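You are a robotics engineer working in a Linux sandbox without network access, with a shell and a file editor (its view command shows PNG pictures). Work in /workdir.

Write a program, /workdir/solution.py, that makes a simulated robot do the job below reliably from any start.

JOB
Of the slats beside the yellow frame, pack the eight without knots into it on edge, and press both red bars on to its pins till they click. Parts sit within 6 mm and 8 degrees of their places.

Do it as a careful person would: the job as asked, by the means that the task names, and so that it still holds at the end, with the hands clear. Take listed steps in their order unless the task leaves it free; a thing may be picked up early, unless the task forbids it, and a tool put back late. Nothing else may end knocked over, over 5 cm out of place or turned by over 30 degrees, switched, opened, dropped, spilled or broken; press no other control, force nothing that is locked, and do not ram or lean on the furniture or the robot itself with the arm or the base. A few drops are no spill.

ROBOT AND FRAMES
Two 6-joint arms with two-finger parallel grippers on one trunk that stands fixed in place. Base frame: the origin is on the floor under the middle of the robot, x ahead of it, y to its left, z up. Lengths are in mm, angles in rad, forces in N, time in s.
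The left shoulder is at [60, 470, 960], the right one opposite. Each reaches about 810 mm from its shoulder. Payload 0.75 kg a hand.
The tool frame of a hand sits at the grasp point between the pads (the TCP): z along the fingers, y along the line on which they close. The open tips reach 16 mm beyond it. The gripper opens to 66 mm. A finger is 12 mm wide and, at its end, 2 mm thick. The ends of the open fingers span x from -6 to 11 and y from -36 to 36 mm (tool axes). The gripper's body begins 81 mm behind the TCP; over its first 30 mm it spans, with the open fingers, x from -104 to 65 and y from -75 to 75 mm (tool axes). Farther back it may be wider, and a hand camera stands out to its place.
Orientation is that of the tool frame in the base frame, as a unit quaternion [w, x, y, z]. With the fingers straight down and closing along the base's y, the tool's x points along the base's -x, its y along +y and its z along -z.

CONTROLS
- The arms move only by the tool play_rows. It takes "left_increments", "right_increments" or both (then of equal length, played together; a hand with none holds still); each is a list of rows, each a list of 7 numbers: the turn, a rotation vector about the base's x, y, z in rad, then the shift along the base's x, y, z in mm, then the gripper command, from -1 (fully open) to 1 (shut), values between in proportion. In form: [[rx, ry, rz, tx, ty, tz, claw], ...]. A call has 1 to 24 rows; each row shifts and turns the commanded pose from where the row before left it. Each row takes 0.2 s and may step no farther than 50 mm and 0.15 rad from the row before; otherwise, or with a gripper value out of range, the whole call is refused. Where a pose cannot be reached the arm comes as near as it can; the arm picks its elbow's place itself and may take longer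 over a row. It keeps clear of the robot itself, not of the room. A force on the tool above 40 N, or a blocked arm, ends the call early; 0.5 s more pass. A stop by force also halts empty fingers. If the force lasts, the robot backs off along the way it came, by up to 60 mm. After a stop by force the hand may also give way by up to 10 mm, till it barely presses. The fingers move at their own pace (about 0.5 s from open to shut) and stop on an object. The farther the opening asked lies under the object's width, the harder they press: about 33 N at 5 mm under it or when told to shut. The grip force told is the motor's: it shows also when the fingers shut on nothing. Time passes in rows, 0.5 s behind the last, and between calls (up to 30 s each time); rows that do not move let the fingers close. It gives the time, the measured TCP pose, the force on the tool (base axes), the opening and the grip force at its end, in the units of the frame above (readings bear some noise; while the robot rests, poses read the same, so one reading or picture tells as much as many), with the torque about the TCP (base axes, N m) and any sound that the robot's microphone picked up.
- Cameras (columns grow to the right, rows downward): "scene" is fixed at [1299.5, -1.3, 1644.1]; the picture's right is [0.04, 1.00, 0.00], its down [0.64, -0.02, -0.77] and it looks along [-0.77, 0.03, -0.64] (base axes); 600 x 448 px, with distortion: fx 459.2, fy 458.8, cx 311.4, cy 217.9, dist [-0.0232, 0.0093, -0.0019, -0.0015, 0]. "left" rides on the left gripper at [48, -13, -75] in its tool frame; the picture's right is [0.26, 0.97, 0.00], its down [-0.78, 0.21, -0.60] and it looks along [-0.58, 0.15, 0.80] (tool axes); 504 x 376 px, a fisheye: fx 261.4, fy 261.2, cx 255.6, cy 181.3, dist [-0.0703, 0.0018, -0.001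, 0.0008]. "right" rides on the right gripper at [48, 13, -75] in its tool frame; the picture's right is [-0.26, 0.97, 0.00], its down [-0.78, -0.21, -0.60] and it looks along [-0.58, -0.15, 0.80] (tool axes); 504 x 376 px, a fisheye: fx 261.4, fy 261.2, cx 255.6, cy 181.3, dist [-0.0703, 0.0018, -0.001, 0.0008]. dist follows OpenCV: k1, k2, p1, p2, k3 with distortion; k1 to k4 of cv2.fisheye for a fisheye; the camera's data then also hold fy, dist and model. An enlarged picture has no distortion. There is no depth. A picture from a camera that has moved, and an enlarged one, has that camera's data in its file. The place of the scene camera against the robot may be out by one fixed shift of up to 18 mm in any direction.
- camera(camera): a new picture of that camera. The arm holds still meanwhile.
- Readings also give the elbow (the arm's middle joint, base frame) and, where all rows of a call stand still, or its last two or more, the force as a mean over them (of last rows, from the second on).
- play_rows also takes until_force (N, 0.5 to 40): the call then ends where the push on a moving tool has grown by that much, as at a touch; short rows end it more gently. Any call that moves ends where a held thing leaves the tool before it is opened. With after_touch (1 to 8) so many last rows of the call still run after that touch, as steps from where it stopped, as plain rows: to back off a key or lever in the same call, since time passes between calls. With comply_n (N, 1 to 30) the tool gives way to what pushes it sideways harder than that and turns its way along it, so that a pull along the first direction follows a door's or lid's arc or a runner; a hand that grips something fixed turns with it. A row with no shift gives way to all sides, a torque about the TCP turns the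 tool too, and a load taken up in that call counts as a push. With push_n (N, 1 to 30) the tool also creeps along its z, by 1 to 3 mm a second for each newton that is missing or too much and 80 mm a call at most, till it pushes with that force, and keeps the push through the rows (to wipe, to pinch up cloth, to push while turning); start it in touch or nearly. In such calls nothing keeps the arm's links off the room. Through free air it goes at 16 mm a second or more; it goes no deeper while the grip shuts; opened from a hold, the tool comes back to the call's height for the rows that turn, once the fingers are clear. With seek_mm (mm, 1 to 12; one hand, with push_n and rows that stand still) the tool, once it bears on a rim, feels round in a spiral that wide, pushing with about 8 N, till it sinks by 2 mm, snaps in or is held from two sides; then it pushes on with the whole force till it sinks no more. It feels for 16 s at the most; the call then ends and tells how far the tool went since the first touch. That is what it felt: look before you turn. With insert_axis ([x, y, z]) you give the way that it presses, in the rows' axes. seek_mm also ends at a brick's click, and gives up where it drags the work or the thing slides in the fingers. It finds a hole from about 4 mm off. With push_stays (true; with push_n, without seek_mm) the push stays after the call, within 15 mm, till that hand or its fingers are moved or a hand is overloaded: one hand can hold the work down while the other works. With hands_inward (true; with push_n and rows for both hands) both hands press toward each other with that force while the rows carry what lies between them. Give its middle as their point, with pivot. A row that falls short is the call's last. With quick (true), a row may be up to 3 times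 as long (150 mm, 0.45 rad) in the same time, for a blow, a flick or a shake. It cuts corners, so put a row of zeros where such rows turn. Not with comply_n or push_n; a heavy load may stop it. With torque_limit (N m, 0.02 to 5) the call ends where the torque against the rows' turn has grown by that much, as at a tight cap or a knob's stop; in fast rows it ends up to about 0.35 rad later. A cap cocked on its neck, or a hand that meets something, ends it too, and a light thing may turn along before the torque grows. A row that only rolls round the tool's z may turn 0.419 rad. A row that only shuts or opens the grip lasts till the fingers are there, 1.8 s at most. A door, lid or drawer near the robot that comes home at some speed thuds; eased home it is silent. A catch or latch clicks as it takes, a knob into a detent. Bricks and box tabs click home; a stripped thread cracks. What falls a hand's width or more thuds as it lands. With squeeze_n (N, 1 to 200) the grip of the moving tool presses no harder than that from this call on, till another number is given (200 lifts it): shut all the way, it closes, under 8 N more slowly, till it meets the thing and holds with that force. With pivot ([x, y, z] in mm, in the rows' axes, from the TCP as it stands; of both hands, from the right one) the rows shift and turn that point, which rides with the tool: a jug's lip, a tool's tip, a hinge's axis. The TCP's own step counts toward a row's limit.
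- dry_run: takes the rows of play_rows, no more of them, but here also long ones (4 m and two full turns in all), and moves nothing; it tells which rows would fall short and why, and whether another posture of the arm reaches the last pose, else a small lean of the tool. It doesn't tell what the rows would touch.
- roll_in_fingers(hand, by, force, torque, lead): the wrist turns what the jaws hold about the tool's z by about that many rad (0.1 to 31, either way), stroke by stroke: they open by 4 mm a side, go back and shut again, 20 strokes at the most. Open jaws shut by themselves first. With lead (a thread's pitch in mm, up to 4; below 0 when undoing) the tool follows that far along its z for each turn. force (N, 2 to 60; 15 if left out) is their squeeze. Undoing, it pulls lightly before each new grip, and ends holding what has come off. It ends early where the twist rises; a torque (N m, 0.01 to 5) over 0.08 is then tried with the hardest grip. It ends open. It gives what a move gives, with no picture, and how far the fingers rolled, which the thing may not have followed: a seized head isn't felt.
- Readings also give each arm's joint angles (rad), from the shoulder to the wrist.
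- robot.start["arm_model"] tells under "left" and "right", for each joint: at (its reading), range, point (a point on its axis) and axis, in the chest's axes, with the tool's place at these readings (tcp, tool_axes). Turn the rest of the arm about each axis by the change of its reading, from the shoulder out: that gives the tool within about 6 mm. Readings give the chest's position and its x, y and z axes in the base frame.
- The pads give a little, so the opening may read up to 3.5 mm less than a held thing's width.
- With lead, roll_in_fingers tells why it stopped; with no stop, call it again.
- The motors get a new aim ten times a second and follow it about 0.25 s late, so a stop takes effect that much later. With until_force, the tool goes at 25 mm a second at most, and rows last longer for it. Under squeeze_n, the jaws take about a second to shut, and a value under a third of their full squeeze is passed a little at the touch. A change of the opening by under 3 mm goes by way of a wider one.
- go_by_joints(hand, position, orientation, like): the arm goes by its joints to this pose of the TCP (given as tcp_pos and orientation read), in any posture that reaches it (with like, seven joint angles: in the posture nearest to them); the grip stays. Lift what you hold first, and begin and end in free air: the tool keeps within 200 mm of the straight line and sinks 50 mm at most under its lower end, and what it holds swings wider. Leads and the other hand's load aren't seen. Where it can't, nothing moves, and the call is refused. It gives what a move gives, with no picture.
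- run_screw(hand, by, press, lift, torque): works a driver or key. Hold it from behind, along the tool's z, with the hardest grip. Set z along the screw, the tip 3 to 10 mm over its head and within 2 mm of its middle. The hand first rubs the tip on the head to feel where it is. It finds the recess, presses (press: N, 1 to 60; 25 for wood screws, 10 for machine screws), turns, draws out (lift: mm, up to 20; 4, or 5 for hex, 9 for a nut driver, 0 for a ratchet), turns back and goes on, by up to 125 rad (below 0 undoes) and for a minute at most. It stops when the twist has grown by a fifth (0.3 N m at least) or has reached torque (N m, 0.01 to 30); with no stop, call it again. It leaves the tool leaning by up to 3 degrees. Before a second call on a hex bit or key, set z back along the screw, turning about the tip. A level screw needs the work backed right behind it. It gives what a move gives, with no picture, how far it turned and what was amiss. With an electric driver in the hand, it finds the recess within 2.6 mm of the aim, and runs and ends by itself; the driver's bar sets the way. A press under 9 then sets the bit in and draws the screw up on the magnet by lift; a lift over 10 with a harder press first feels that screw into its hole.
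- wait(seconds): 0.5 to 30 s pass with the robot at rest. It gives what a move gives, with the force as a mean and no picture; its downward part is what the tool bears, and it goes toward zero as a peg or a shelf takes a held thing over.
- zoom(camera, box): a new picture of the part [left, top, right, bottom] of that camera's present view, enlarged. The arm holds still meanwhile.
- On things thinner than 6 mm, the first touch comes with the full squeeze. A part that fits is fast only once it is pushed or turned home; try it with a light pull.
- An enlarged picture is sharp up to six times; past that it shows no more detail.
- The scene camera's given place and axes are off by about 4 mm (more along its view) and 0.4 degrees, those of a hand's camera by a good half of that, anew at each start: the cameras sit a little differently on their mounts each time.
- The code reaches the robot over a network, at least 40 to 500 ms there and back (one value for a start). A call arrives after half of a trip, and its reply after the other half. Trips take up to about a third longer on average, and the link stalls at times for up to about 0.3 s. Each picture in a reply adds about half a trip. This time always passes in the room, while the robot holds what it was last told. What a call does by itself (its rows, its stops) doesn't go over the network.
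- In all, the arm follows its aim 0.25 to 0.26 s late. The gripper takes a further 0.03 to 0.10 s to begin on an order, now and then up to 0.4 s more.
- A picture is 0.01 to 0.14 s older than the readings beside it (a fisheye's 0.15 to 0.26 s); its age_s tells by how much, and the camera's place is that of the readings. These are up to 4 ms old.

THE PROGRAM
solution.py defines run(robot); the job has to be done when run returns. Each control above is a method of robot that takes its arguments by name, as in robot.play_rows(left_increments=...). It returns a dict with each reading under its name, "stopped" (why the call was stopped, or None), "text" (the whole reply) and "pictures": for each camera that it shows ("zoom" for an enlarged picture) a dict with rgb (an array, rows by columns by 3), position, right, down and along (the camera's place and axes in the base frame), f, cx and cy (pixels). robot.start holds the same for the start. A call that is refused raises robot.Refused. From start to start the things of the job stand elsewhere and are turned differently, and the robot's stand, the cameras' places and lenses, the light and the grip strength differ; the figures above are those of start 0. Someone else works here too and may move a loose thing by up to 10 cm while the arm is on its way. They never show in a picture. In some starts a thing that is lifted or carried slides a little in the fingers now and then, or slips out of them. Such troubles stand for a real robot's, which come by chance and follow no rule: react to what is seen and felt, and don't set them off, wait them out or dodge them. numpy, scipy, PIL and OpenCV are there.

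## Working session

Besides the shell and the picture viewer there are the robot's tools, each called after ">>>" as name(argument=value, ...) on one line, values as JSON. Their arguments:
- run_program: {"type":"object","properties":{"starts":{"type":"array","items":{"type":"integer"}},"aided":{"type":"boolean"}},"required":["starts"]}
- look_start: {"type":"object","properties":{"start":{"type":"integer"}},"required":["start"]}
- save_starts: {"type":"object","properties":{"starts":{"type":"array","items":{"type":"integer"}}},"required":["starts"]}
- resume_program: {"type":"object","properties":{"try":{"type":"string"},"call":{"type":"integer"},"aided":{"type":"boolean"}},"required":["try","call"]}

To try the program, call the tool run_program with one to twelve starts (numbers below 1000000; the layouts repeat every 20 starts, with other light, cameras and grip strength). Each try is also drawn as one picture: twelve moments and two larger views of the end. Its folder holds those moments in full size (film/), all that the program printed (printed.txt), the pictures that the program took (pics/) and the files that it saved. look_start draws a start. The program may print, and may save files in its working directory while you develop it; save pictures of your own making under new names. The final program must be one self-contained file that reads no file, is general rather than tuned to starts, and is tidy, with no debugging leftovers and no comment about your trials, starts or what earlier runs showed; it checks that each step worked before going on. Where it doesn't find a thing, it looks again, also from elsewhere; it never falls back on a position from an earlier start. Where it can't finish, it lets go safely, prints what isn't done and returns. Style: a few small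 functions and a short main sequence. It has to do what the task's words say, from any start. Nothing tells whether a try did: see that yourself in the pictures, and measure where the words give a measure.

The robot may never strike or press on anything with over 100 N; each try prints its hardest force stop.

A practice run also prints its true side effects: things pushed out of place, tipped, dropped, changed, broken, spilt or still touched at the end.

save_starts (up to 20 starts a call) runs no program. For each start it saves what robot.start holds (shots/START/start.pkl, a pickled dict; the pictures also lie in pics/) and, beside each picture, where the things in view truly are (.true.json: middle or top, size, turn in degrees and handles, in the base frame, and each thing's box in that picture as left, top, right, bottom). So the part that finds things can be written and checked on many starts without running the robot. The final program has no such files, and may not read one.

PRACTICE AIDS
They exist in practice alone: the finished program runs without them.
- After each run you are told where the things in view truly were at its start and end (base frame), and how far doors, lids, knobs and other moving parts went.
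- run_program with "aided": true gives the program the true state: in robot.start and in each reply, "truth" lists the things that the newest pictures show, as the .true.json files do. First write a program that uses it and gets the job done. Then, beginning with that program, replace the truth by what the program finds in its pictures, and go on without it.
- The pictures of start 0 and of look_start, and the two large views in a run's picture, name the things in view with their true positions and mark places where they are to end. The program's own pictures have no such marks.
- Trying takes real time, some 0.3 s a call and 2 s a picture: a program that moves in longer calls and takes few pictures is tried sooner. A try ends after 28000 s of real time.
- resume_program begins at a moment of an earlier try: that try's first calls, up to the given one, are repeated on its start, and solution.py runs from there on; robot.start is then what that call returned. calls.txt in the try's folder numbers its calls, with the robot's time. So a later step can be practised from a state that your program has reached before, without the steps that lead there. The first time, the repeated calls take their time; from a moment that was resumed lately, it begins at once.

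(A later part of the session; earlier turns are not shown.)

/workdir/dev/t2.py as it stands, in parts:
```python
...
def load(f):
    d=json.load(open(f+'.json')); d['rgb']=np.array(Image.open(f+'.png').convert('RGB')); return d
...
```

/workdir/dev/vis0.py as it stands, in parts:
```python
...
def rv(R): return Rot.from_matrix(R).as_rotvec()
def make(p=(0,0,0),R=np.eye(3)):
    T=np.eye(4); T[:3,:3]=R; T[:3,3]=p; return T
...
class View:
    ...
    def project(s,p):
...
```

View /workdir/pics/a.png

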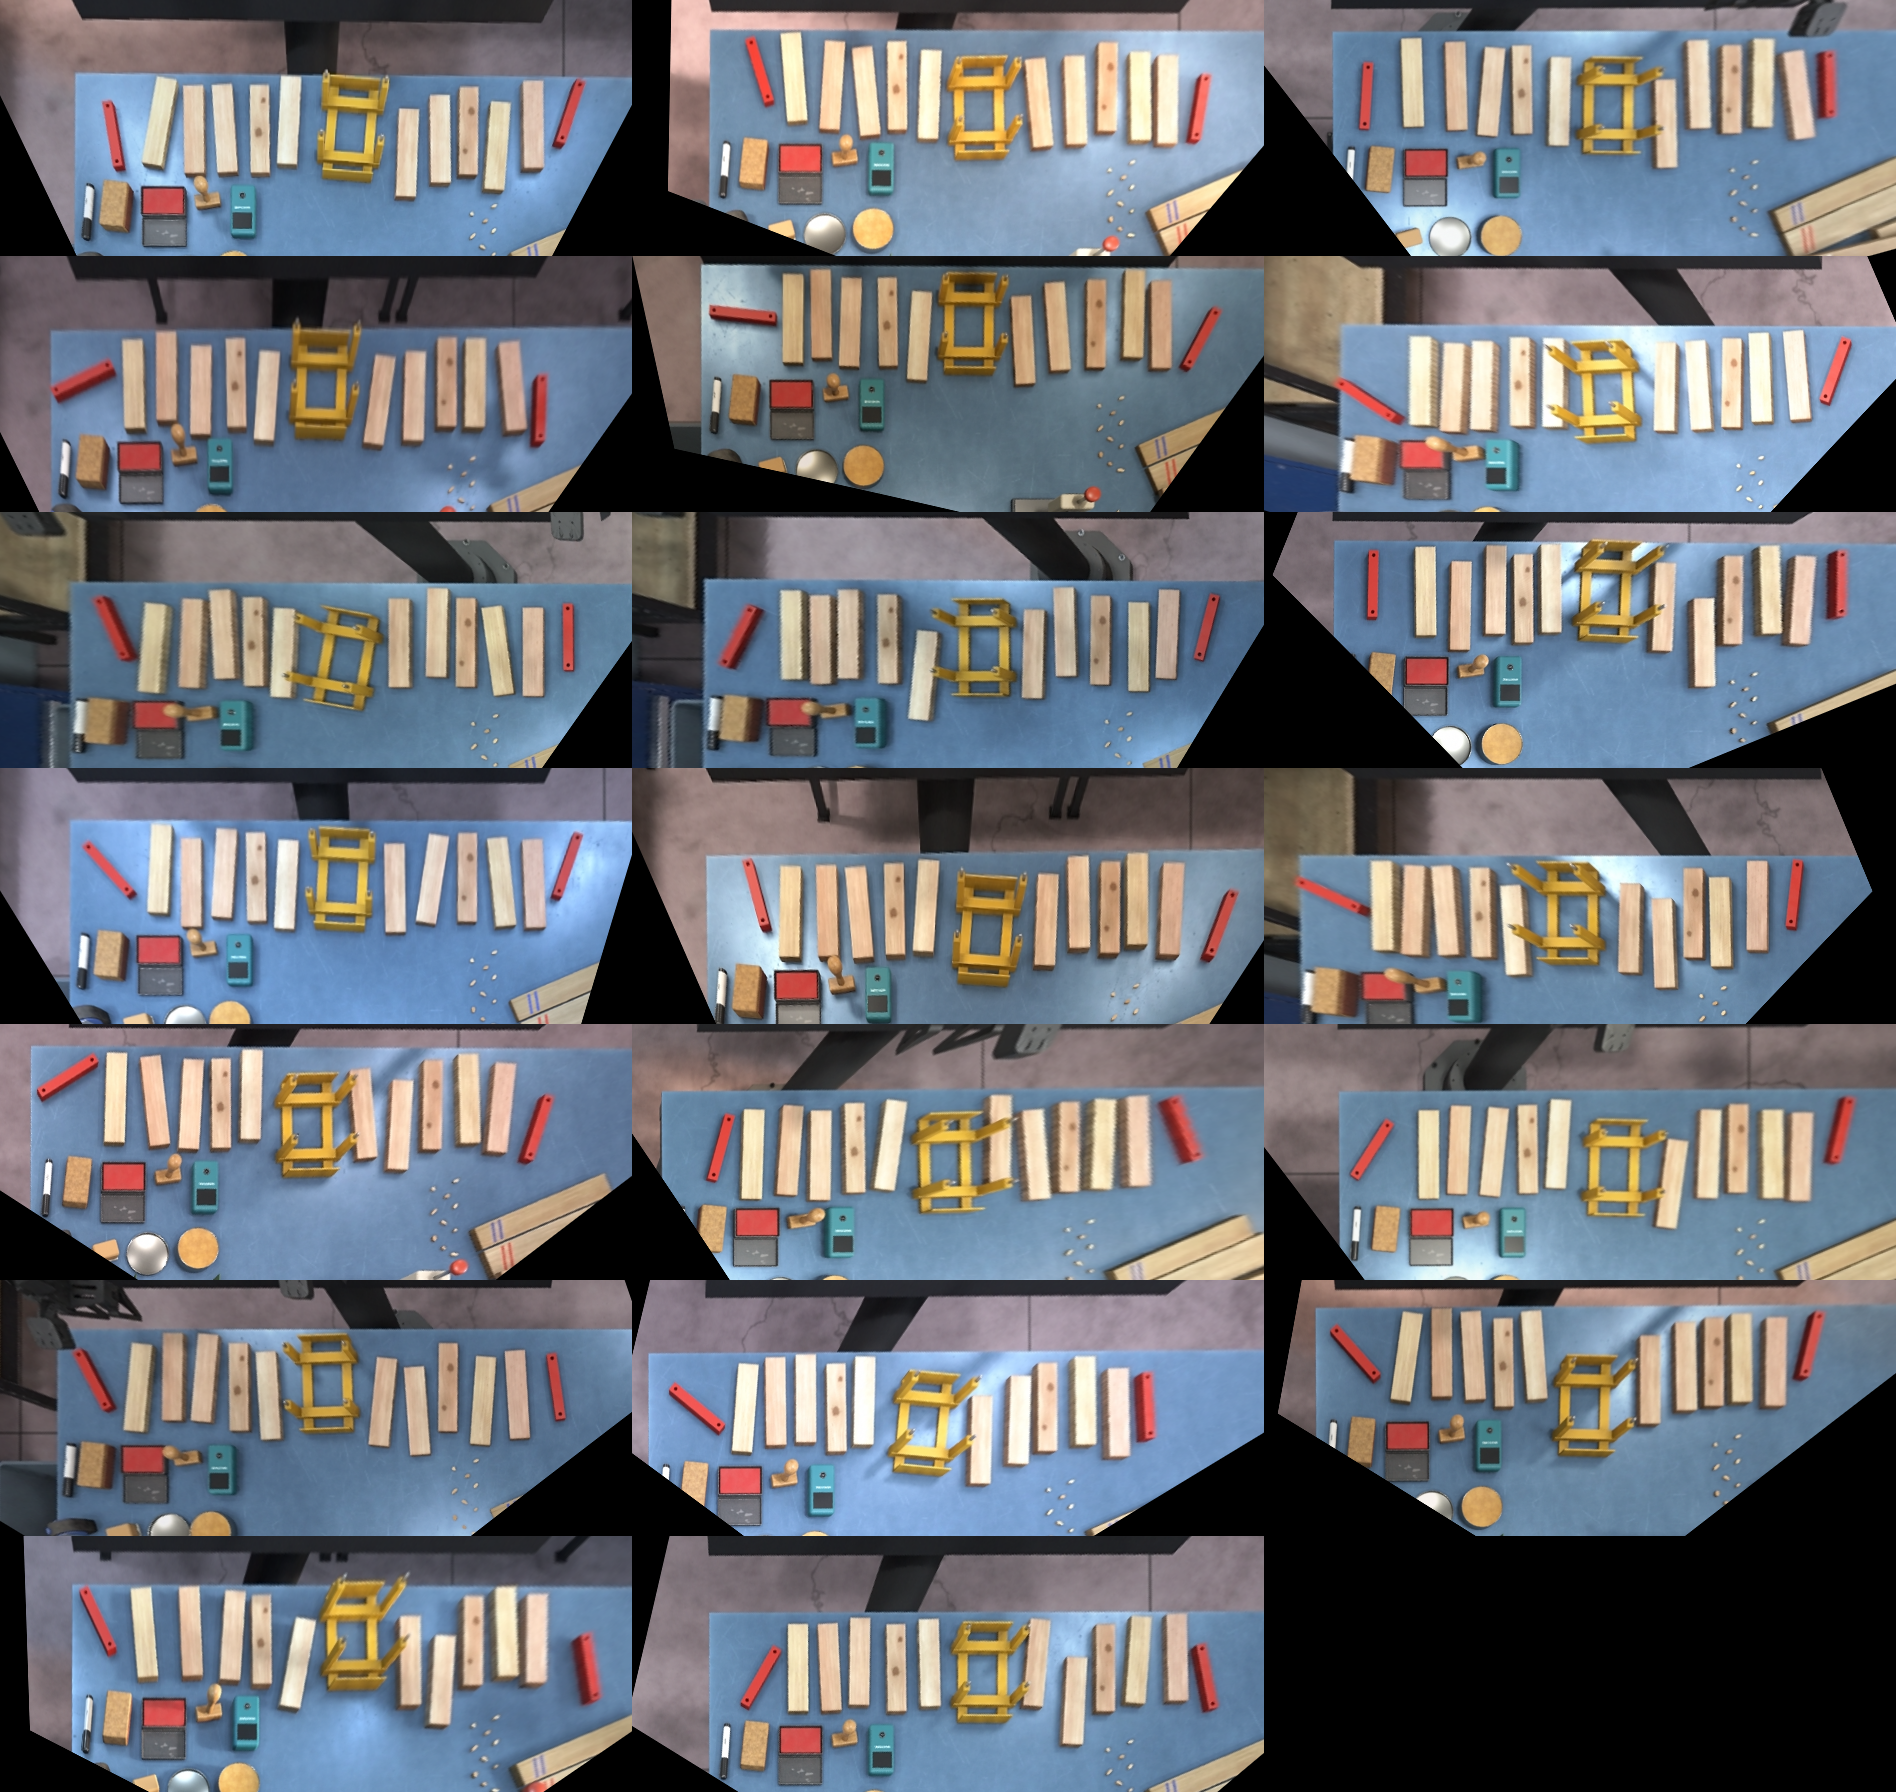

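```bash
cd /workdir; cat > dev/kin1.py <<'EOF'
JOINTS=[0,1,3,4,5,6]
DOWN=np.diag([-1.,1,-1])
def rx(a): c,s=np.cos(a),np.sin(a); return np.array([[1,0,0],[0,c,-s],[0,s,c]])
def ry(a): c,s=np.cos(a),np.sin(a); return np.array([[c,0,s],[0,1,0],[-s,0,c]])
def rz(a): c,s=np.cos(a),np.sin(a); return np.array([[c,-s,0],[s,c,0],[0,0,1]])
def pose(r,h):
    q=r[h+'_orientation']
    return make(r[h+'_tcp_pos'],Rot.from_quat([*q[1:],q[0]]).as_matrix())
class Arm:
    def __init__(s,robot,h,start=None):
        start=start or robot.start
        s.robot,s.h=robot,h; s.side=1 if h=='left' else -1; s.g=-1; s.r=start; s.log=[]
        m=start['arm_model'][h]; P=np.array(m['point']); up=P[3]-P[1]
        s.shoulder=P[1]+start['chest position']; s.L=np.linalg.norm([up,P[5]-P[3],m['tcp']-P[5]],axis=1)
        s.bend=np.arctan2(np.hypot(*up[:2]),up[2])-m['at'][1]
    def fk(s,q):
        k=-s.side; R=rz(k*q[0]); p=s.shoulder+R@(s.L[0]*ry(q[1]+s.bend)[:,2]+s.L[1]*ry(q[1]+q[2])[:,2])
        R=R@ry(q[1]+q[2])@rz(k*q[3])@ry(q[4])@rz(k*q[5])
        return make(p+s.L[2]*R[:,2],R)
    def ik(s,T):
        k=-s.side; w=T[:3,3]-s.L[2]*T[:3,2]-s.shoulder; a,b=s.L[:2]
        c=(w@w-a*a-b*b)/(2*a*b)
        if c>np.cos(.25): return None
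        e=np.arccos(c); head=np.arctan2(w[1],w[0]); up=np.arctan2(np.hypot(*w[:2]),w[2])-np.arctan2(b*np.sin(e),a+b*c)
        W=(rz(head)@ry(up+e)).T@T[:3,:3]
        return np.array([k*head,up-s.bend,e+s.bend,k*np.arctan2(W[1,2],W[0,2]),np.arccos(W[2,2]),k*np.arctan2(W[2,1],-W[2,0])])
    def joints(s): return np.array(s.r[s.h+'_joint angles'])[JOINTS]
    def home(s,T):
        x,y,z,w=Rot.from_matrix(T[:3,:3]).as_quat(); s.q=s.ik(T); s.T=T
        s.r=s.robot.go_by_joints(hand=s.h,position=T[:3,3].tolist(),orientation=[w,x,y,z],like=np.insert(s.q,2,0).tolist())
        print(s.r['text'][:60],pose(s.r,s.h)[:3,3]-T[:3,3],s.r['stopped'])
    def goq(s,q,g=None,still=1,speed=1,**kw):
        if g is not None: s.g=g
        n=int(max(1,np.ceil(np.abs((q-s.q)*[1.6,1.6,1.3,1,1,1]).max()/.07/speed)))
        rows=[]
        for f in list(np.arange(1,n)/n)+([1-.3/n,1-.1/n] if n>1 else [])+[1]:
            T=s.fk(s.q+(q-s.q)*f)
            rows.append([*map(float,rv(T[:3,:3]@s.T[:3,:3].T)),*map(float,T[:3,3]-s.T[:3,3]),s.g]); s.T=T
        rows+=[[0,0,0,0,0,0,s.g]]*still
        while rows:
            s.r=s.robot.play_rows(**{s.h+'_increments':rows[:24]},**kw); rows=rows[24:]
        s.log.append((q,q-s.q,{k:v for k,v in s.r.items() if k not in('text','pictures')})); s.q=q
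        if s.r['stopped']: print('STOPPED',s.r['stopped'])
    def go(s,T,**kw):
        q=s.ik(T)
        if q is None or abs(q[5])>3: return False
        s.goq(q,**kw); return True
def truth(r,name): return [t for t in r['truth'] if name in t['name']]
EOF
(echo "import pickle,time"; cat dev/vis0.py dev/kin1.py) > solution.py; cat >> solution.py <<'EOF'
np.set_printoptions(precision=2,suppress=True,linewidth=200)
def run(robot):
    A=[Arm(robot,'left'),Arm(robot,'right')]; shots=[]; strips=[]
    f=np.array(truth(robot.start,'frame')[0]['centre']); sv=View(robot.start['pictures']['scene'])
    def zoom(pts):
        uv=sv.project(np.array(pts,float)); lo=np.clip(uv.min(0),0,[600,448]); hi=np.clip(uv.max(0),0,[600,448])
        return robot.zoom(camera='scene',box=[*map(int,lo),*map(int,hi)])['pictures']['zoom']
    for a in A: a.home(make([330,a.side*400,1040],DOWN))
    for y in np.arange(-2,3)*280:
        strips.append(zoom([[f[0]+dx,f[1]+y+dy,815] for dx in(-200,180) for dy in(-160,160)]))
    strips.append(zoom([[f[0]+dx,f[1]+dy,z] for dx in(-120,120) for dy in(-85,85) for z in(800,880)]))
    rng=np.random.default_rng(int(f[0]))
    def shot(a,tag):
        r=robot.camera(camera=a.h); shots.append((a.h,tag,a.r,r['pictures'][a.h],r['truth']))
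    for a in A:
        d=f-a.shoulder; head=np.arctan2(d[1],d[0]); u=np.array([np.cos(head),np.sin(head),0]); k=0
        for back,lean,roll in[(150,.0,0),(100,.3,0),(60,.5,np.pi-a.side*.6),(40,.6,np.pi-a.side*.9),(200,.1,.5),(130,.6,-a.side*1.5),(170,.6,0)]:
            if k<4 and a.go(make(f-u*back+[0,0,110],rz(head)@ry(-lean)@rz(roll)@DOWN)): shot(a,'frame'); k+=1
        ts=[t for t in truth(robot.start,'clean') if (t['centre'][1]-f[1])*a.side>0]; ts.sort(key=lambda t:abs(t['centre'][1]-f[1]))
        bar=[t for t in truth(robot.start,'bar') if (t['centre'][1]-f[1])*a.side>0]
        for t in [ts[0],ts[2]]+bar:
            yaw=np.radians((t['yaw']+90)%180-90); p=np.array(t['centre'])-rz(yaw)[:,0]*45
            for lean in(0,.3,.5,.7):
                R=rz(yaw)@ry(-lean)@DOWN
                if a.ik(make(p+[0,0,5],R)) is not None and a.ik(make(p+[0,0,110],R)) is not None:
                    for hgt in(110,55):
                        a.go(make(p+[0,0,hgt],R)); shot(a,t)
                    a.go(make(p+[0,0,110],R)); break
        a.go(make([330,a.side*400,1040],DOWN))
    pickle.dump((robot.start,strips,shots,[a.log for a in A]),open('log.pkl','wb'))
EOF
```

```text
(no output)
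```

>>> run_program(starts=[3,5,7,13,17,10], aided=true)

```text
start 3: the program ran to its end; ended at 113 s after 59 calls; force stops 0; side effects: none; picture: runs/006_start3/film.png
truly, at the start (base frame, mm): pack frame middle [514.0, 32.0, 840.0], turned -92.0 degrees; clean short slat middle [547.0, 175.0, 807.0], turned -8.0 degrees; clean short slat middle [538.0, 262.0, 807.0], turned -2.0 degrees; clean short slat middle [506.0, 412.0, 807.0], turned -1.0 degrees; clean short slat middle [514.0, 505.0, 807.0], turned 5.0 degrees; clean short slat middle [536.0, -104.0, 807.0], turned -4.0 degrees; clean short slat middle [520.0, -268.0, 807.0], turned -1.0 degrees; clean short slat middle [485.0, -353.0, 807.0], turned 0.0 degrees; clean short slat middle [504.0, -434.0, 807.0], turned 1.0 degrees; keeper bar middle [570.0, 573.0, 808.0], turned -2.0 degrees; keeper bar middle [489.0, -562.0, 808.0], turned -64.0 degrees; knotty short slat middle [503.0, -180.0, 807.0], turned 1.0 degrees; meter on key middle [678.0, -220.0, 825.0], slid to -0.0 (shut 0.0, open 2.0); knotty short slat middle [503.0, 342.0, 807.0], turned 0.0 degrees; rubber stamp middle [680.0, -310.0, 839.0], turned -82.0 degrees
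truly, at the end (base frame, mm): pack frame middle [514.0, 32.0, 840.0], turned -92.0 degrees; clean short slat middle [547.0, 175.0, 807.0], turned -8.0 degrees; clean short slat middle [538.0, 262.0, 807.0], turned -2.0 degrees; clean short slat middle [506.0, 412.0, 807.0], turned -1.0 degrees; clean short slat middle [514.0, 505.0, 807.0], turned 5.0 degrees; clean short slat middle [536.0, -104.0, 807.0], turned -4.0 degrees; clean short slat middle [520.0, -268.0, 807.0], turned -1.0 degrees; clean short slat middle [485.0, -353.0, 807.0], turned 0.0 degrees; clean short slat middle [504.0, -434.0, 807.0], turned 1.0 degrees; keeper bar middle [570.0, 573.0, 808.0], turned -2.0 degrees; keeper bar middle [489.0, -562.0, 808.0], turned -64.0 degrees; knotty short slat middle [503.0, 342.0, 807.0], turned 0.0 degrees; knotty short slat middle [503.0, -180.0, 807.0], turned 1.0 degrees; rubber stamp middle [680.0, -310.0, 839.0], turned -82.0 degrees; ink pad middle [720.0, -420.0, 808.0], turned -90.0 degrees; meter on key middle [678.0, -220.0, 825.0], slid to -0.0 (shut 0.0, open 2.0)
truly, parts that move: meter on key slides from 0 (shut) to 2 (open) mm: -0 at the start, -0 to -0 on the way, -0 at the end
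clock: 1.9
left_tcp_pos: [331.7, 399.9, 1034.8]
left_orienta [ 1.7 -0.1 -5.2] None
clock: 3.5
left_tcp_pos: [331.2, 399.7, 1034.5]
left_orienta [ 0.8  1.9 -4.6] None

start 5: the program ran to its end; ended at 116 s after 62 calls; force stops 0; side effects: none; picture: runs/006_start5/film.png
truly, at the start (base frame, mm): pack frame middle [529.0, 79.0, 840.0], turned -87.0 degrees; clean short slat middle [513.0, 228.0, 807.0], turned -1.0 degrees; clean short slat middle [509.0, 310.0, 807.0], turned 4.0 degrees; clean short slat middle [490.0, 463.0, 807.0], turned 2.0 degrees; clean short slat middle [484.0, 553.0, 807.0], turned 5.0 degrees; clean short slat middle [505.0, -48.0, 807.0], turned 0.0 degrees; clean short slat middle [512.0, -224.0, 807.0], turned -1.0 degrees; clean short slat middle [518.0, -297.0, 807.0], turned -2.0 degrees; clean short slat middle [502.0, -376.0, 807.0], turned 0.0 degrees; keeper bar middle [470.0, 647.0, 808.0], turned -19.0 degrees; keeper bar middle [550.0, -509.0, 808.0], turned -123.0 degrees; knotty short slat middle [503.0, -130.0, 807.0], turned 1.0 degrees; knotty short slat middle [503.0, 392.0, 807.0], turned 0.0 degrees; meter on key middle [678.0, -170.0, 825.0], slid to -0.0 (shut 0.0, open 2.0); rubber stamp middle [680.0, -260.0, 839.0], turned -82.0 degrees; moisture meter middle [710.0, -170.0, 813.0], turned -90.0 degrees
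truly, at the end (base frame, mm): pack frame middle [529.0, 79.0, 840.0], turned -87.0 degrees; clean short slat middle [456.0, 208.0, 807.0], turned 0.0 degrees; clean short slat middle [509.0, 310.0, 807.0], turned 4.0 degrees; clean short slat middle [490.0, 463.0, 807.0], turned 2.0 degrees; clean short slat middle [484.0, 553.0, 807.0], turned 5.0 degrees; clean short slat middle [505.0, -48.0, 807.0], turned 0.0 degrees; clean short slat middle [512.0, -224.0, 807.0], turned -1.0 degrees; clean short slat middle [518.0, -297.0, 807.0], turned -2.0 degrees; clean short slat middle [502.0, -376.0, 807.0], turned 0.0 degrees; keeper bar middle [470.0, 647.0, 808.0], turned -19.0 degrees; keeper bar middle [550.0, -509.0, 808.0], turned -123.0 degrees; knotty short slat middle [503.0, 392.0, 807.0], turned 0.0 degrees; knotty short slat middle [503.0, -130.0, 807.0], turned 1.0 degrees; rubber stamp middle [680.0, -260.0, 839.0], turned -82.0 degrees; wood crumb middle [684.0, 462.0, 802.0], turned -68.0 degrees; ink pad middle [720.0, -370.0, 808.0], turned -90.0 degrees
truly, parts that move: meter on key slides from 0 (shut) to 2 (open) mm: -0 at the start, -0 to -0 on the way, -0 at the end
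clock: 1.7
left_tcp_pos: [330.6, 400.0, 1035.3]
left_orienta [ 0.6  0.  -4.7] None
clock: 3.2
left_tcp_pos: [330.2, 399.9, 1035.0]
left_orienta [ 0.7  0.2 -4.9] None

start 7: the program ran to its end; ended at 105 s after 57 calls; force stops 0; side effects: none; picture: runs/006_start7/film.png
truly, at the start (base frame, mm): pack frame middle [525.0, 101.0, 840.0], turned -90.0 degrees; clean short slat middle [538.0, 228.0, 807.0], turned -1.0 degrees; clean short slat middle [483.0, 305.0, 807.0], turned 2.0 degrees; clean short slat middle [519.0, 486.0, 807.0], turned 0.0 degrees; clean short slat middle [488.0, 557.0, 807.0], turned -2.0 degrees; clean short slat middle [592.0, -42.0, 807.0], turned -6.0 degrees; clean short slat middle [491.0, -226.0, 807.0], turned 0.0 degrees; clean short slat middle [505.0, -294.0, 807.0], turned 1.0 degrees; clean short slat middle [494.0, -366.0, 807.0], turned 1.0 degrees; keeper bar middle [470.0, 654.0, 808.0], turned -14.0 degrees; keeper bar middle [497.0, -496.0, 808.0], turned -26.0 degrees; knotty short slat middle [503.0, -130.0, 807.0], turned 1.0 degrees; rubber stamp middle [680.0, -260.0, 839.0], turned -82.0 degrees
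truly, at the end (base frame, mm): pack frame middle [525.0, 101.0, 840.0], turned -90.0 degrees; clean short slat middle [538.0, 228.0, 807.0], turned -1.0 degrees; clean short slat middle [483.0, 305.0, 807.0], turned 2.0 degrees; clean short slat middle [519.0, 486.0, 807.0], turned 0.0 degrees; clean short slat middle [488.0, 557.0, 807.0], turned -2.0 degrees; clean short slat middle [592.0, -42.0, 807.0], turned -6.0 degrees; clean short slat middle [491.0, -226.0, 807.0], turned 0.0 degrees; clean short slat middle [505.0, -294.0, 807.0], turned 1.0 degrees; clean short slat middle [494.0, -366.0, 807.0], turned 1.0 degrees; keeper bar middle [470.0, 654.0, 808.0], turned -14.0 degrees; keeper bar middle [497.0, -496.0, 808.0], turned -26.0 degrees; knotty short slat middle [503.0, 392.0, 807.0], turned 0.0 degrees; knotty short slat middle [503.0, -130.0, 807.0], turned 1.0 degrees; rubber stamp middle [680.0, -260.0, 839.0], turned -82.0 degrees; ink pad middle [720.0, -370.0, 808.0], turned -90.0 degrees; sanding block middle [700.0, -485.0, 815.0], turned -6.0 degrees
truly, parts that move: meter on key slides from 0 (shut) to 2 (open) mm: -0 at the start, -0 to -0 on the way, -0 at the end
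clock: 1.8
left_tcp_pos: [330.4, 399.1, 1035.2]
left_orienta [ 0.4 -0.9 -4.8] None
clock: 3.4
left_tcp_pos: [330.0, 399.2, 1034.8]
left_orienta [ 0.5  0.5 -4.4] None

start 13: the program ran to its end; ended at 103 s after 59 calls; force stops 0; side effects: none; picture: runs/006_start13/film.png
truly, at the start (base frame, mm): pack frame middle [543.0, 0.0, 840.0], turned -89.0 degrees; clean short slat middle [486.0, 124.0, 807.0], turned -1.0 degrees; clean short slat middle [521.0, 211.0, 807.0], turned 5.0 degrees; clean short slat middle [497.0, 375.0, 807.0], turned -3.0 degrees; clean short slat middle [490.0, 461.0, 807.0], turned 1.0 degrees; clean short slat middle [496.0, -144.0, 807.0], turned -8.0 degrees; clean short slat middle [520.0, -314.0, 807.0], turned -1.0 degrees; clean short slat middle [507.0, -389.0, 807.0], turned -4.0 degrees; clean short slat middle [516.0, -480.0, 807.0], turned -2.0 degrees; keeper bar middle [461.0, 572.0, 808.0], turned 21.0 degrees; keeper bar middle [499.0, -558.0, 808.0], turned 164.0 degrees; knotty short slat middle [503.0, -230.0, 807.0], turned 1.0 degrees; meter on key middle [678.0, -270.0, 825.0], slid to -0.0 (shut 0.0, open 2.0); rubber stamp middle [680.0, -360.0, 839.0], turned -82.0 degrees; moisture meter middle [710.0, -270.0, 813.0], turned -90.0 degrees; ink pad middle [720.0, -470.0, 808.0], turned -90.0 degrees
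truly, at the end (base frame, mm): pack frame middle [543.0, 0.0, 840.0], turned -89.0 degrees; clean short slat middle [486.0, 124.0, 807.0], turned -1.0 degrees; clean short slat middle [521.0, 211.0, 807.0], turned 5.0 degrees; clean short slat middle [497.0, 375.0, 807.0], turned -3.0 degrees; clean short slat middle [490.0, 461.0, 807.0], turned 1.0 degrees; clean short slat middle [496.0, -144.0, 807.0], turned -8.0 degrees; clean short slat middle [520.0, -314.0, 807.0], turned -1.0 degrees; clean short slat middle [507.0, -389.0, 807.0], turned -4.0 degrees; clean short slat middle [516.0, -480.0, 807.0], turned -2.0 degrees; keeper bar middle [461.0, 572.0, 808.0], turned 21.0 degrees; keeper bar middle [499.0, -558.0, 808.0], turned 164.0 degrees; knotty short slat middle [503.0, 292.0, 807.0], turned 0.0 degrees; knotty short slat middle [503.0, -230.0, 807.0], turned 1.0 degrees; rubber stamp middle [680.0, -360.0, 839.0], turned -82.0 degrees; meter on key middle [678.0, -270.0, 825.0], slid to -0.0 (shut 0.0, open 2.0); ink pad middle [720.0, -470.0, 808.0], turned -90.0 degrees
truly, parts that move: meter on key slides from 0 (shut) to 2 (open) mm: -0 at the start, -0 to -0 on the way, -0 at the end
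clock: 1.8
left_tcp_pos: [330.9, 399.9, 1035.1]
left_orienta [ 0.9 -0.1 -4.9] None
clock: 3.1
left_tcp_pos: [330.7, 399.8, 1034.9]
left_orienta [ 1.2  0.7 -5.1] None

start 17: the program ran to its end; ended at 117 s after 60 calls; force stops 0; side effects: none; picture: runs/006_start17/film.png
truly, at the start (base frame, mm): pack frame middle [514.0, 26.0, 840.0], turned 88.0 degrees; clean short slat middle [447.0, 184.0, 807.0], turned 0.0 degrees; clean short slat middle [414.0, 273.0, 807.0], turned 1.0 degrees; clean short slat middle [394.0, 410.0, 807.0], turned 0.0 degrees; clean short slat middle [404.0, 495.0, 807.0], turned -1.0 degrees; clean short slat middle [385.0, -104.0, 807.0], turned 4.0 degrees; clean short slat middle [385.0, -256.0, 807.0], turned 3.0 degrees; clean short slat middle [377.0, -334.0, 807.0], turned 0.0 degrees; clean short slat middle [387.0, -421.0, 807.0], turned -8.0 degrees; keeper bar middle [362.0, 584.0, 808.0], turned -14.0 degrees; keeper bar middle [375.0, -549.0, 808.0], turned -139.0 degrees; knotty short slat middle [403.0, -180.0, 807.0], turned 1.0 degrees; knotty short slat middle [403.0, 342.0, 807.0], turned 0.0 degrees; meter on key middle [578.0, -220.0, 825.0], slid to -0.0 (shut 0.0, open 2.0); rubber stamp middle [580.0, -310.0, 839.0], turned -82.0 degrees; moisture meter middle [610.0, -220.0, 813.0], turned -90.0 degrees
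truly, at the end (base frame, mm): pack frame middle [514.0, 26.0, 840.0], turned 88.0 degrees; clean short slat middle [447.0, 184.0, 807.0], turned 0.0 degrees; clean short slat middle [414.0, 273.0, 807.0], turned 1.0 degrees; clean short slat middle [394.0, 410.0, 807.0], turned 0.0 degrees; clean short slat middle [404.0, 495.0, 807.0], turned -1.0 degrees; clean short slat middle [385.0, -104.0, 807.0], turned 4.0 degrees; clean short slat middle [385.0, -256.0, 807.0], turned 3.0 degrees; clean short slat middle [377.0, -334.0, 807.0], turned 0.0 degrees; clean short slat middle [387.0, -421.0, 807.0], turned -8.0 degrees; keeper bar middle [362.0, 584.0, 808.0], turned -14.0 degrees; keeper bar middle [375.0, -549.0, 808.0], turned -139.0 degrees; knotty short slat middle [403.0, 342.0, 807.0], turned 0.0 degrees; knotty short slat middle [403.0, -180.0, 807.0], turned 1.0 degrees; rubber stamp middle [580.0, -310.0, 839.0], turned -82.0 degrees; wood crumb middle [584.0, 412.0, 802.0], turned -68.0 degrees; ink pad middle [620.0, -420.0, 808.0], turned -90.0 degrees
truly, parts that move: meter on key slides from 0 (shut) to 2 (open) mm: -0 at the start, -0 to -0 on the way, -0 at the end
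clock: 1.6
left_tcp_pos: [330.9, 399.0, 1035.4]
left_orienta [ 0.9 -1.  -4.6] None
clock: 3.1
left_tcp_pos: [330.5, 399.1, 1035.0]
left_orienta [ 0.4  1.1 -5.2] None

start 10: the program ran to its end; ended at 110 s after 59 calls; force stops 0; side effects: none; picture: runs/006_start10/film.png
truly, at the start (base frame, mm): pack frame middle [610.0, 93.0, 840.0], turned -94.0 degrees; clean short slat middle [582.0, 238.0, 807.0], turned -2.0 degrees; clean short slat middle [540.0, 317.0, 807.0], turned 1.0 degrees; clean short slat middle [534.0, 458.0, 807.0], turned 0.0 degrees; clean short slat middle [559.0, 540.0, 807.0], turned -3.0 degrees; clean short slat middle [546.0, -54.0, 807.0], turned -4.0 degrees; clean short slat middle [559.0, -216.0, 807.0], turned 5.0 degrees; clean short slat middle [555.0, -294.0, 807.0], turned 1.0 degrees; clean short slat middle [556.0, -385.0, 807.0], turned -1.0 degrees; keeper bar middle [595.0, 659.0, 808.0], turned -20.0 degrees; keeper bar middle [510.0, -468.0, 808.0], turned -165.0 degrees; knotty short slat middle [553.0, -130.0, 807.0], turned 1.0 degrees; knotty short slat middle [553.0, 392.0, 807.0], turned 0.0 degrees; meter on key middle [728.0, -170.0, 825.0], slid to -0.0 (shut 0.0, open 2.0)
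truly, at the end (base frame, mm): pack frame middle [610.0, 93.0, 840.0], turned -94.0 degrees; clean short slat middle [582.0, 238.0, 807.0], turned -2.0 degrees; clean short slat middle [540.0, 317.0, 807.0], turned 1.0 degrees; clean short slat middle [534.0, 458.0, 807.0], turned 0.0 degrees; clean short slat middle [559.0, 540.0, 807.0], turned -3.0 degrees; clean short slat middle [546.0, -54.0, 807.0], turned -4.0 degrees; clean short slat middle [559.0, -216.0, 807.0], turned 5.0 degrees; clean short slat middle [555.0, -294.0, 807.0], turned 1.0 degrees; clean short slat middle [556.0, -385.0, 807.0], turned -1.0 degrees; keeper bar middle [595.0, 659.0, 808.0], turned -20.0 degrees; keeper bar middle [510.0, -468.0, 808.0], turned -165.0 degrees; knotty short slat middle [553.0, 392.0, 807.0], turned 0.0 degrees; knotty short slat middle [553.0, -130.0, 807.0], turned 1.0 degrees
truly, parts that move: meter on key slides from 0 (shut) to 2 (open) mm: -0 at the start, -0 to -0 on the way, -0 at the end
clock: 1.7
left_tcp_pos: [331.3, 399.2, 1035.1]
left_orienta [ 1.3 -0.8 -4.9] None
clock: 3.3
left_tcp_pos: [330.8, 399.2, 1034.8]
left_orienta [ 0.7  1.2 -5. ] None
```

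```bash
cd /workdir; cat > dev/t6.py <<'EOF'
import sys,pickle,glob
exec(open('dev/vis0.py').read()); exec(open('dev/kin1.py').read())
np.set_printoptions(precision=1,suppress=True,linewidth=200)
rows=[]
for d in sorted(glob.glob('runs/006_*')):
    start,strips,shots,logs=pickle.load(open(d+'/log.pkl','rb'))
    for h,log in zip(('left','right'),logs):
        a=Arm(None,h,start)
        for q,dq,r in log:
            qm=np.array(r[h+'_joint angles'])[JOINTS]; T=a.fk(qm); X=pose(r,h)
            rows.append((len(rows),d[-2:]+h[0],q,dq,qm-q,np.linalg.norm(T[:3,3]-X[:3,3]),T[:3,3]-a.shoulder,a.fk(q)))
print(a.L,a.bend,'fk err',np.percentile([r[5] for r in rows],[50,90,100]))
Q=np.array([r[2] for r in rows]);D=np.array([r[3] for r in rows]);E=np.array([r[4] for r in rows])*1e3
import cv2
im=np.full((600,1800,3),255,np.uint8)
def lev(q):
    s=np.sin; fore=s(q[:,1]+q[:,2]); 
    R=np.array([ry(x[1]+x[2])@rz(x[3])@ry(x[4]) for x in q]); hand=R[:,0,2]
    return s(q[:,1]+a.bend),fore,hand,R[:,2,2]
up,fore,hand,hz=lev(Q)
for j in range(6):
    for sg in(1,-1):
        m=D[:,j]*sg>.04
        F=np.c_[np.ones(len(Q)),up,hand,hz][m]
        c=np.linalg.lstsq(F,E[m,j],rcond=None)[0]; res=E[m,j]-F@c
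        c2=np.polyfit(up[m],E[m,j],1)
        keys=np.array([r[1] for r in rows])[m]
        print(j,sg,m.sum(),'mean',E[m,j].mean().round(1),'sd',E[m,j].std().round(1),'coef',c,'res',res.std().round(1),'| up only',c2,(E[m,j]-np.polyval(c2,up[m])).std().round(1),'per arm',np.array([res[keys==k].mean() for k in np.unique(keys)]))
EOF
python3 dev/t6.py | sed 's/  */ /g'
```

```text
[305.9 300. 199.8] 0.19594286525775054 fk err [0.5 0.8 1.2]
0 1 25 mean -3.6 sd 1.9 coef [-60.1 1.7 3.8 -56.1] res 1.8 | up only [ 1.5 -4. ] 1.8 per arm [-2.1 -1.9 2.2 1.6 0.1 -0.7 -0.1 -0.3 0.3 -1.1 2. 0.5]
0 -1 31 mean 3.4 sd 1.7 coef [ 2.7 -4. 0. -2.7] res 1.5 | up only [-4. 5.4] 1.5 per arm [-1.2 0. 0.7 1.9 -1.1 0.2 0.4 1. -1.5 -1.7 0.8 0.4]
1 1 59 mean 6.1 sd 3.1 coef [ 56.8 7.1 -32.4 54.8] res 2.7 | up only [4.7 3.2] 3.0 per arm [ 2.4 -3.1 0.5 -1.5 -0.7 0.3 0.6 0.4 0.5 0.7 -0.8 -0.9]
1 -1 68 mean 28.8 sd 7.3 coef [45.5 24.4 -8.2 26.4] res 2.9 | up only [24.7 19. ] 2.9 per arm [ 3.8 -0. 2.4 1.3 0.3 -3.7 0.7 -1.3 -1.1 -1.5 -0.2 -0.3]
2 1 78 mean 0.4 sd 4.4 coef [-2.9 -0.8 8.1 -3.2] res 4.2 | up only [0.7 0.1] 4.3 per arm [-5.2 1.6 -2.4 -1.1 -2.1 0.6 -1.7 1.9 0.4 4.8 1.6 1.2]
2 -1 63 mean 14.6 sd 5.2 coef [-53.8 0.4 54.9 -67.2] res 4.5 | up only [ 5.1 11.6] 5.0 per arm [-4.9 4.7 -2.6 1.6 -0.2 1.5 0.4 2.1 -1.1 -2.1 0.8 0.7]
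3 1 4 mean -2.7 sd 1.8 coef [ 11.2 -17.4 24.1 5. ] res 0.2 | up only [ 8.8 -8.4] 1.3 per arm [-0.1 0.3 -0.1]
3 -1 4 mean 4.0 sd 2.2 coef [-3833. 74.8 3700.2 -3237.8] res 0.0 | up only [-32.1 32.1] 1.7 per arm [-0. -0. 0.]
4 1 65 mean -2.9 sd 4.3 coef [ 66.6 1.7 -55.2 69.8] res 3.9 | up only [-0.6 -2.7] 4.3 per arm [ 3.5 -2. 3.3 -1.4 -0.7 0.4 -0.8 0.8 -1.2 1.2 -1.1 -1.2]
4 -1 88 mean 3.9 sd 3.7 coef [ 1.2 -4.3 1.1 -5.3] res 3.6 | up only [-4.6 6.7] 3.6 per arm [ 2.7 -1.2 1.6 0.9 -1.4 0.9 0.5 -0.7 0.8 -2.9 0.2 -1.5]
5 1 29 mean -6.3 sd 3.1 coef [-0.6 4. -5.6 6.5] res 2.9 | up only [ 2.4 -7.4] 2.9 per arm [-2.2 -1.1 4. 1.4 2.4 0.4 1.6 -1. -1.1 -4.3 1.6 0.8]
5 -1 60 mean 2.7 sd 3.6 coef [ -8.9 -0.8 -0.4 -12.7] res 3.4 | up only [-2.5 4.2] 3.5 per arm [-1.2 0. -0.6 1.4 -1.1 2.5 -1.3 -1.1 0.6 2.1 -0.4 -1. ]
```

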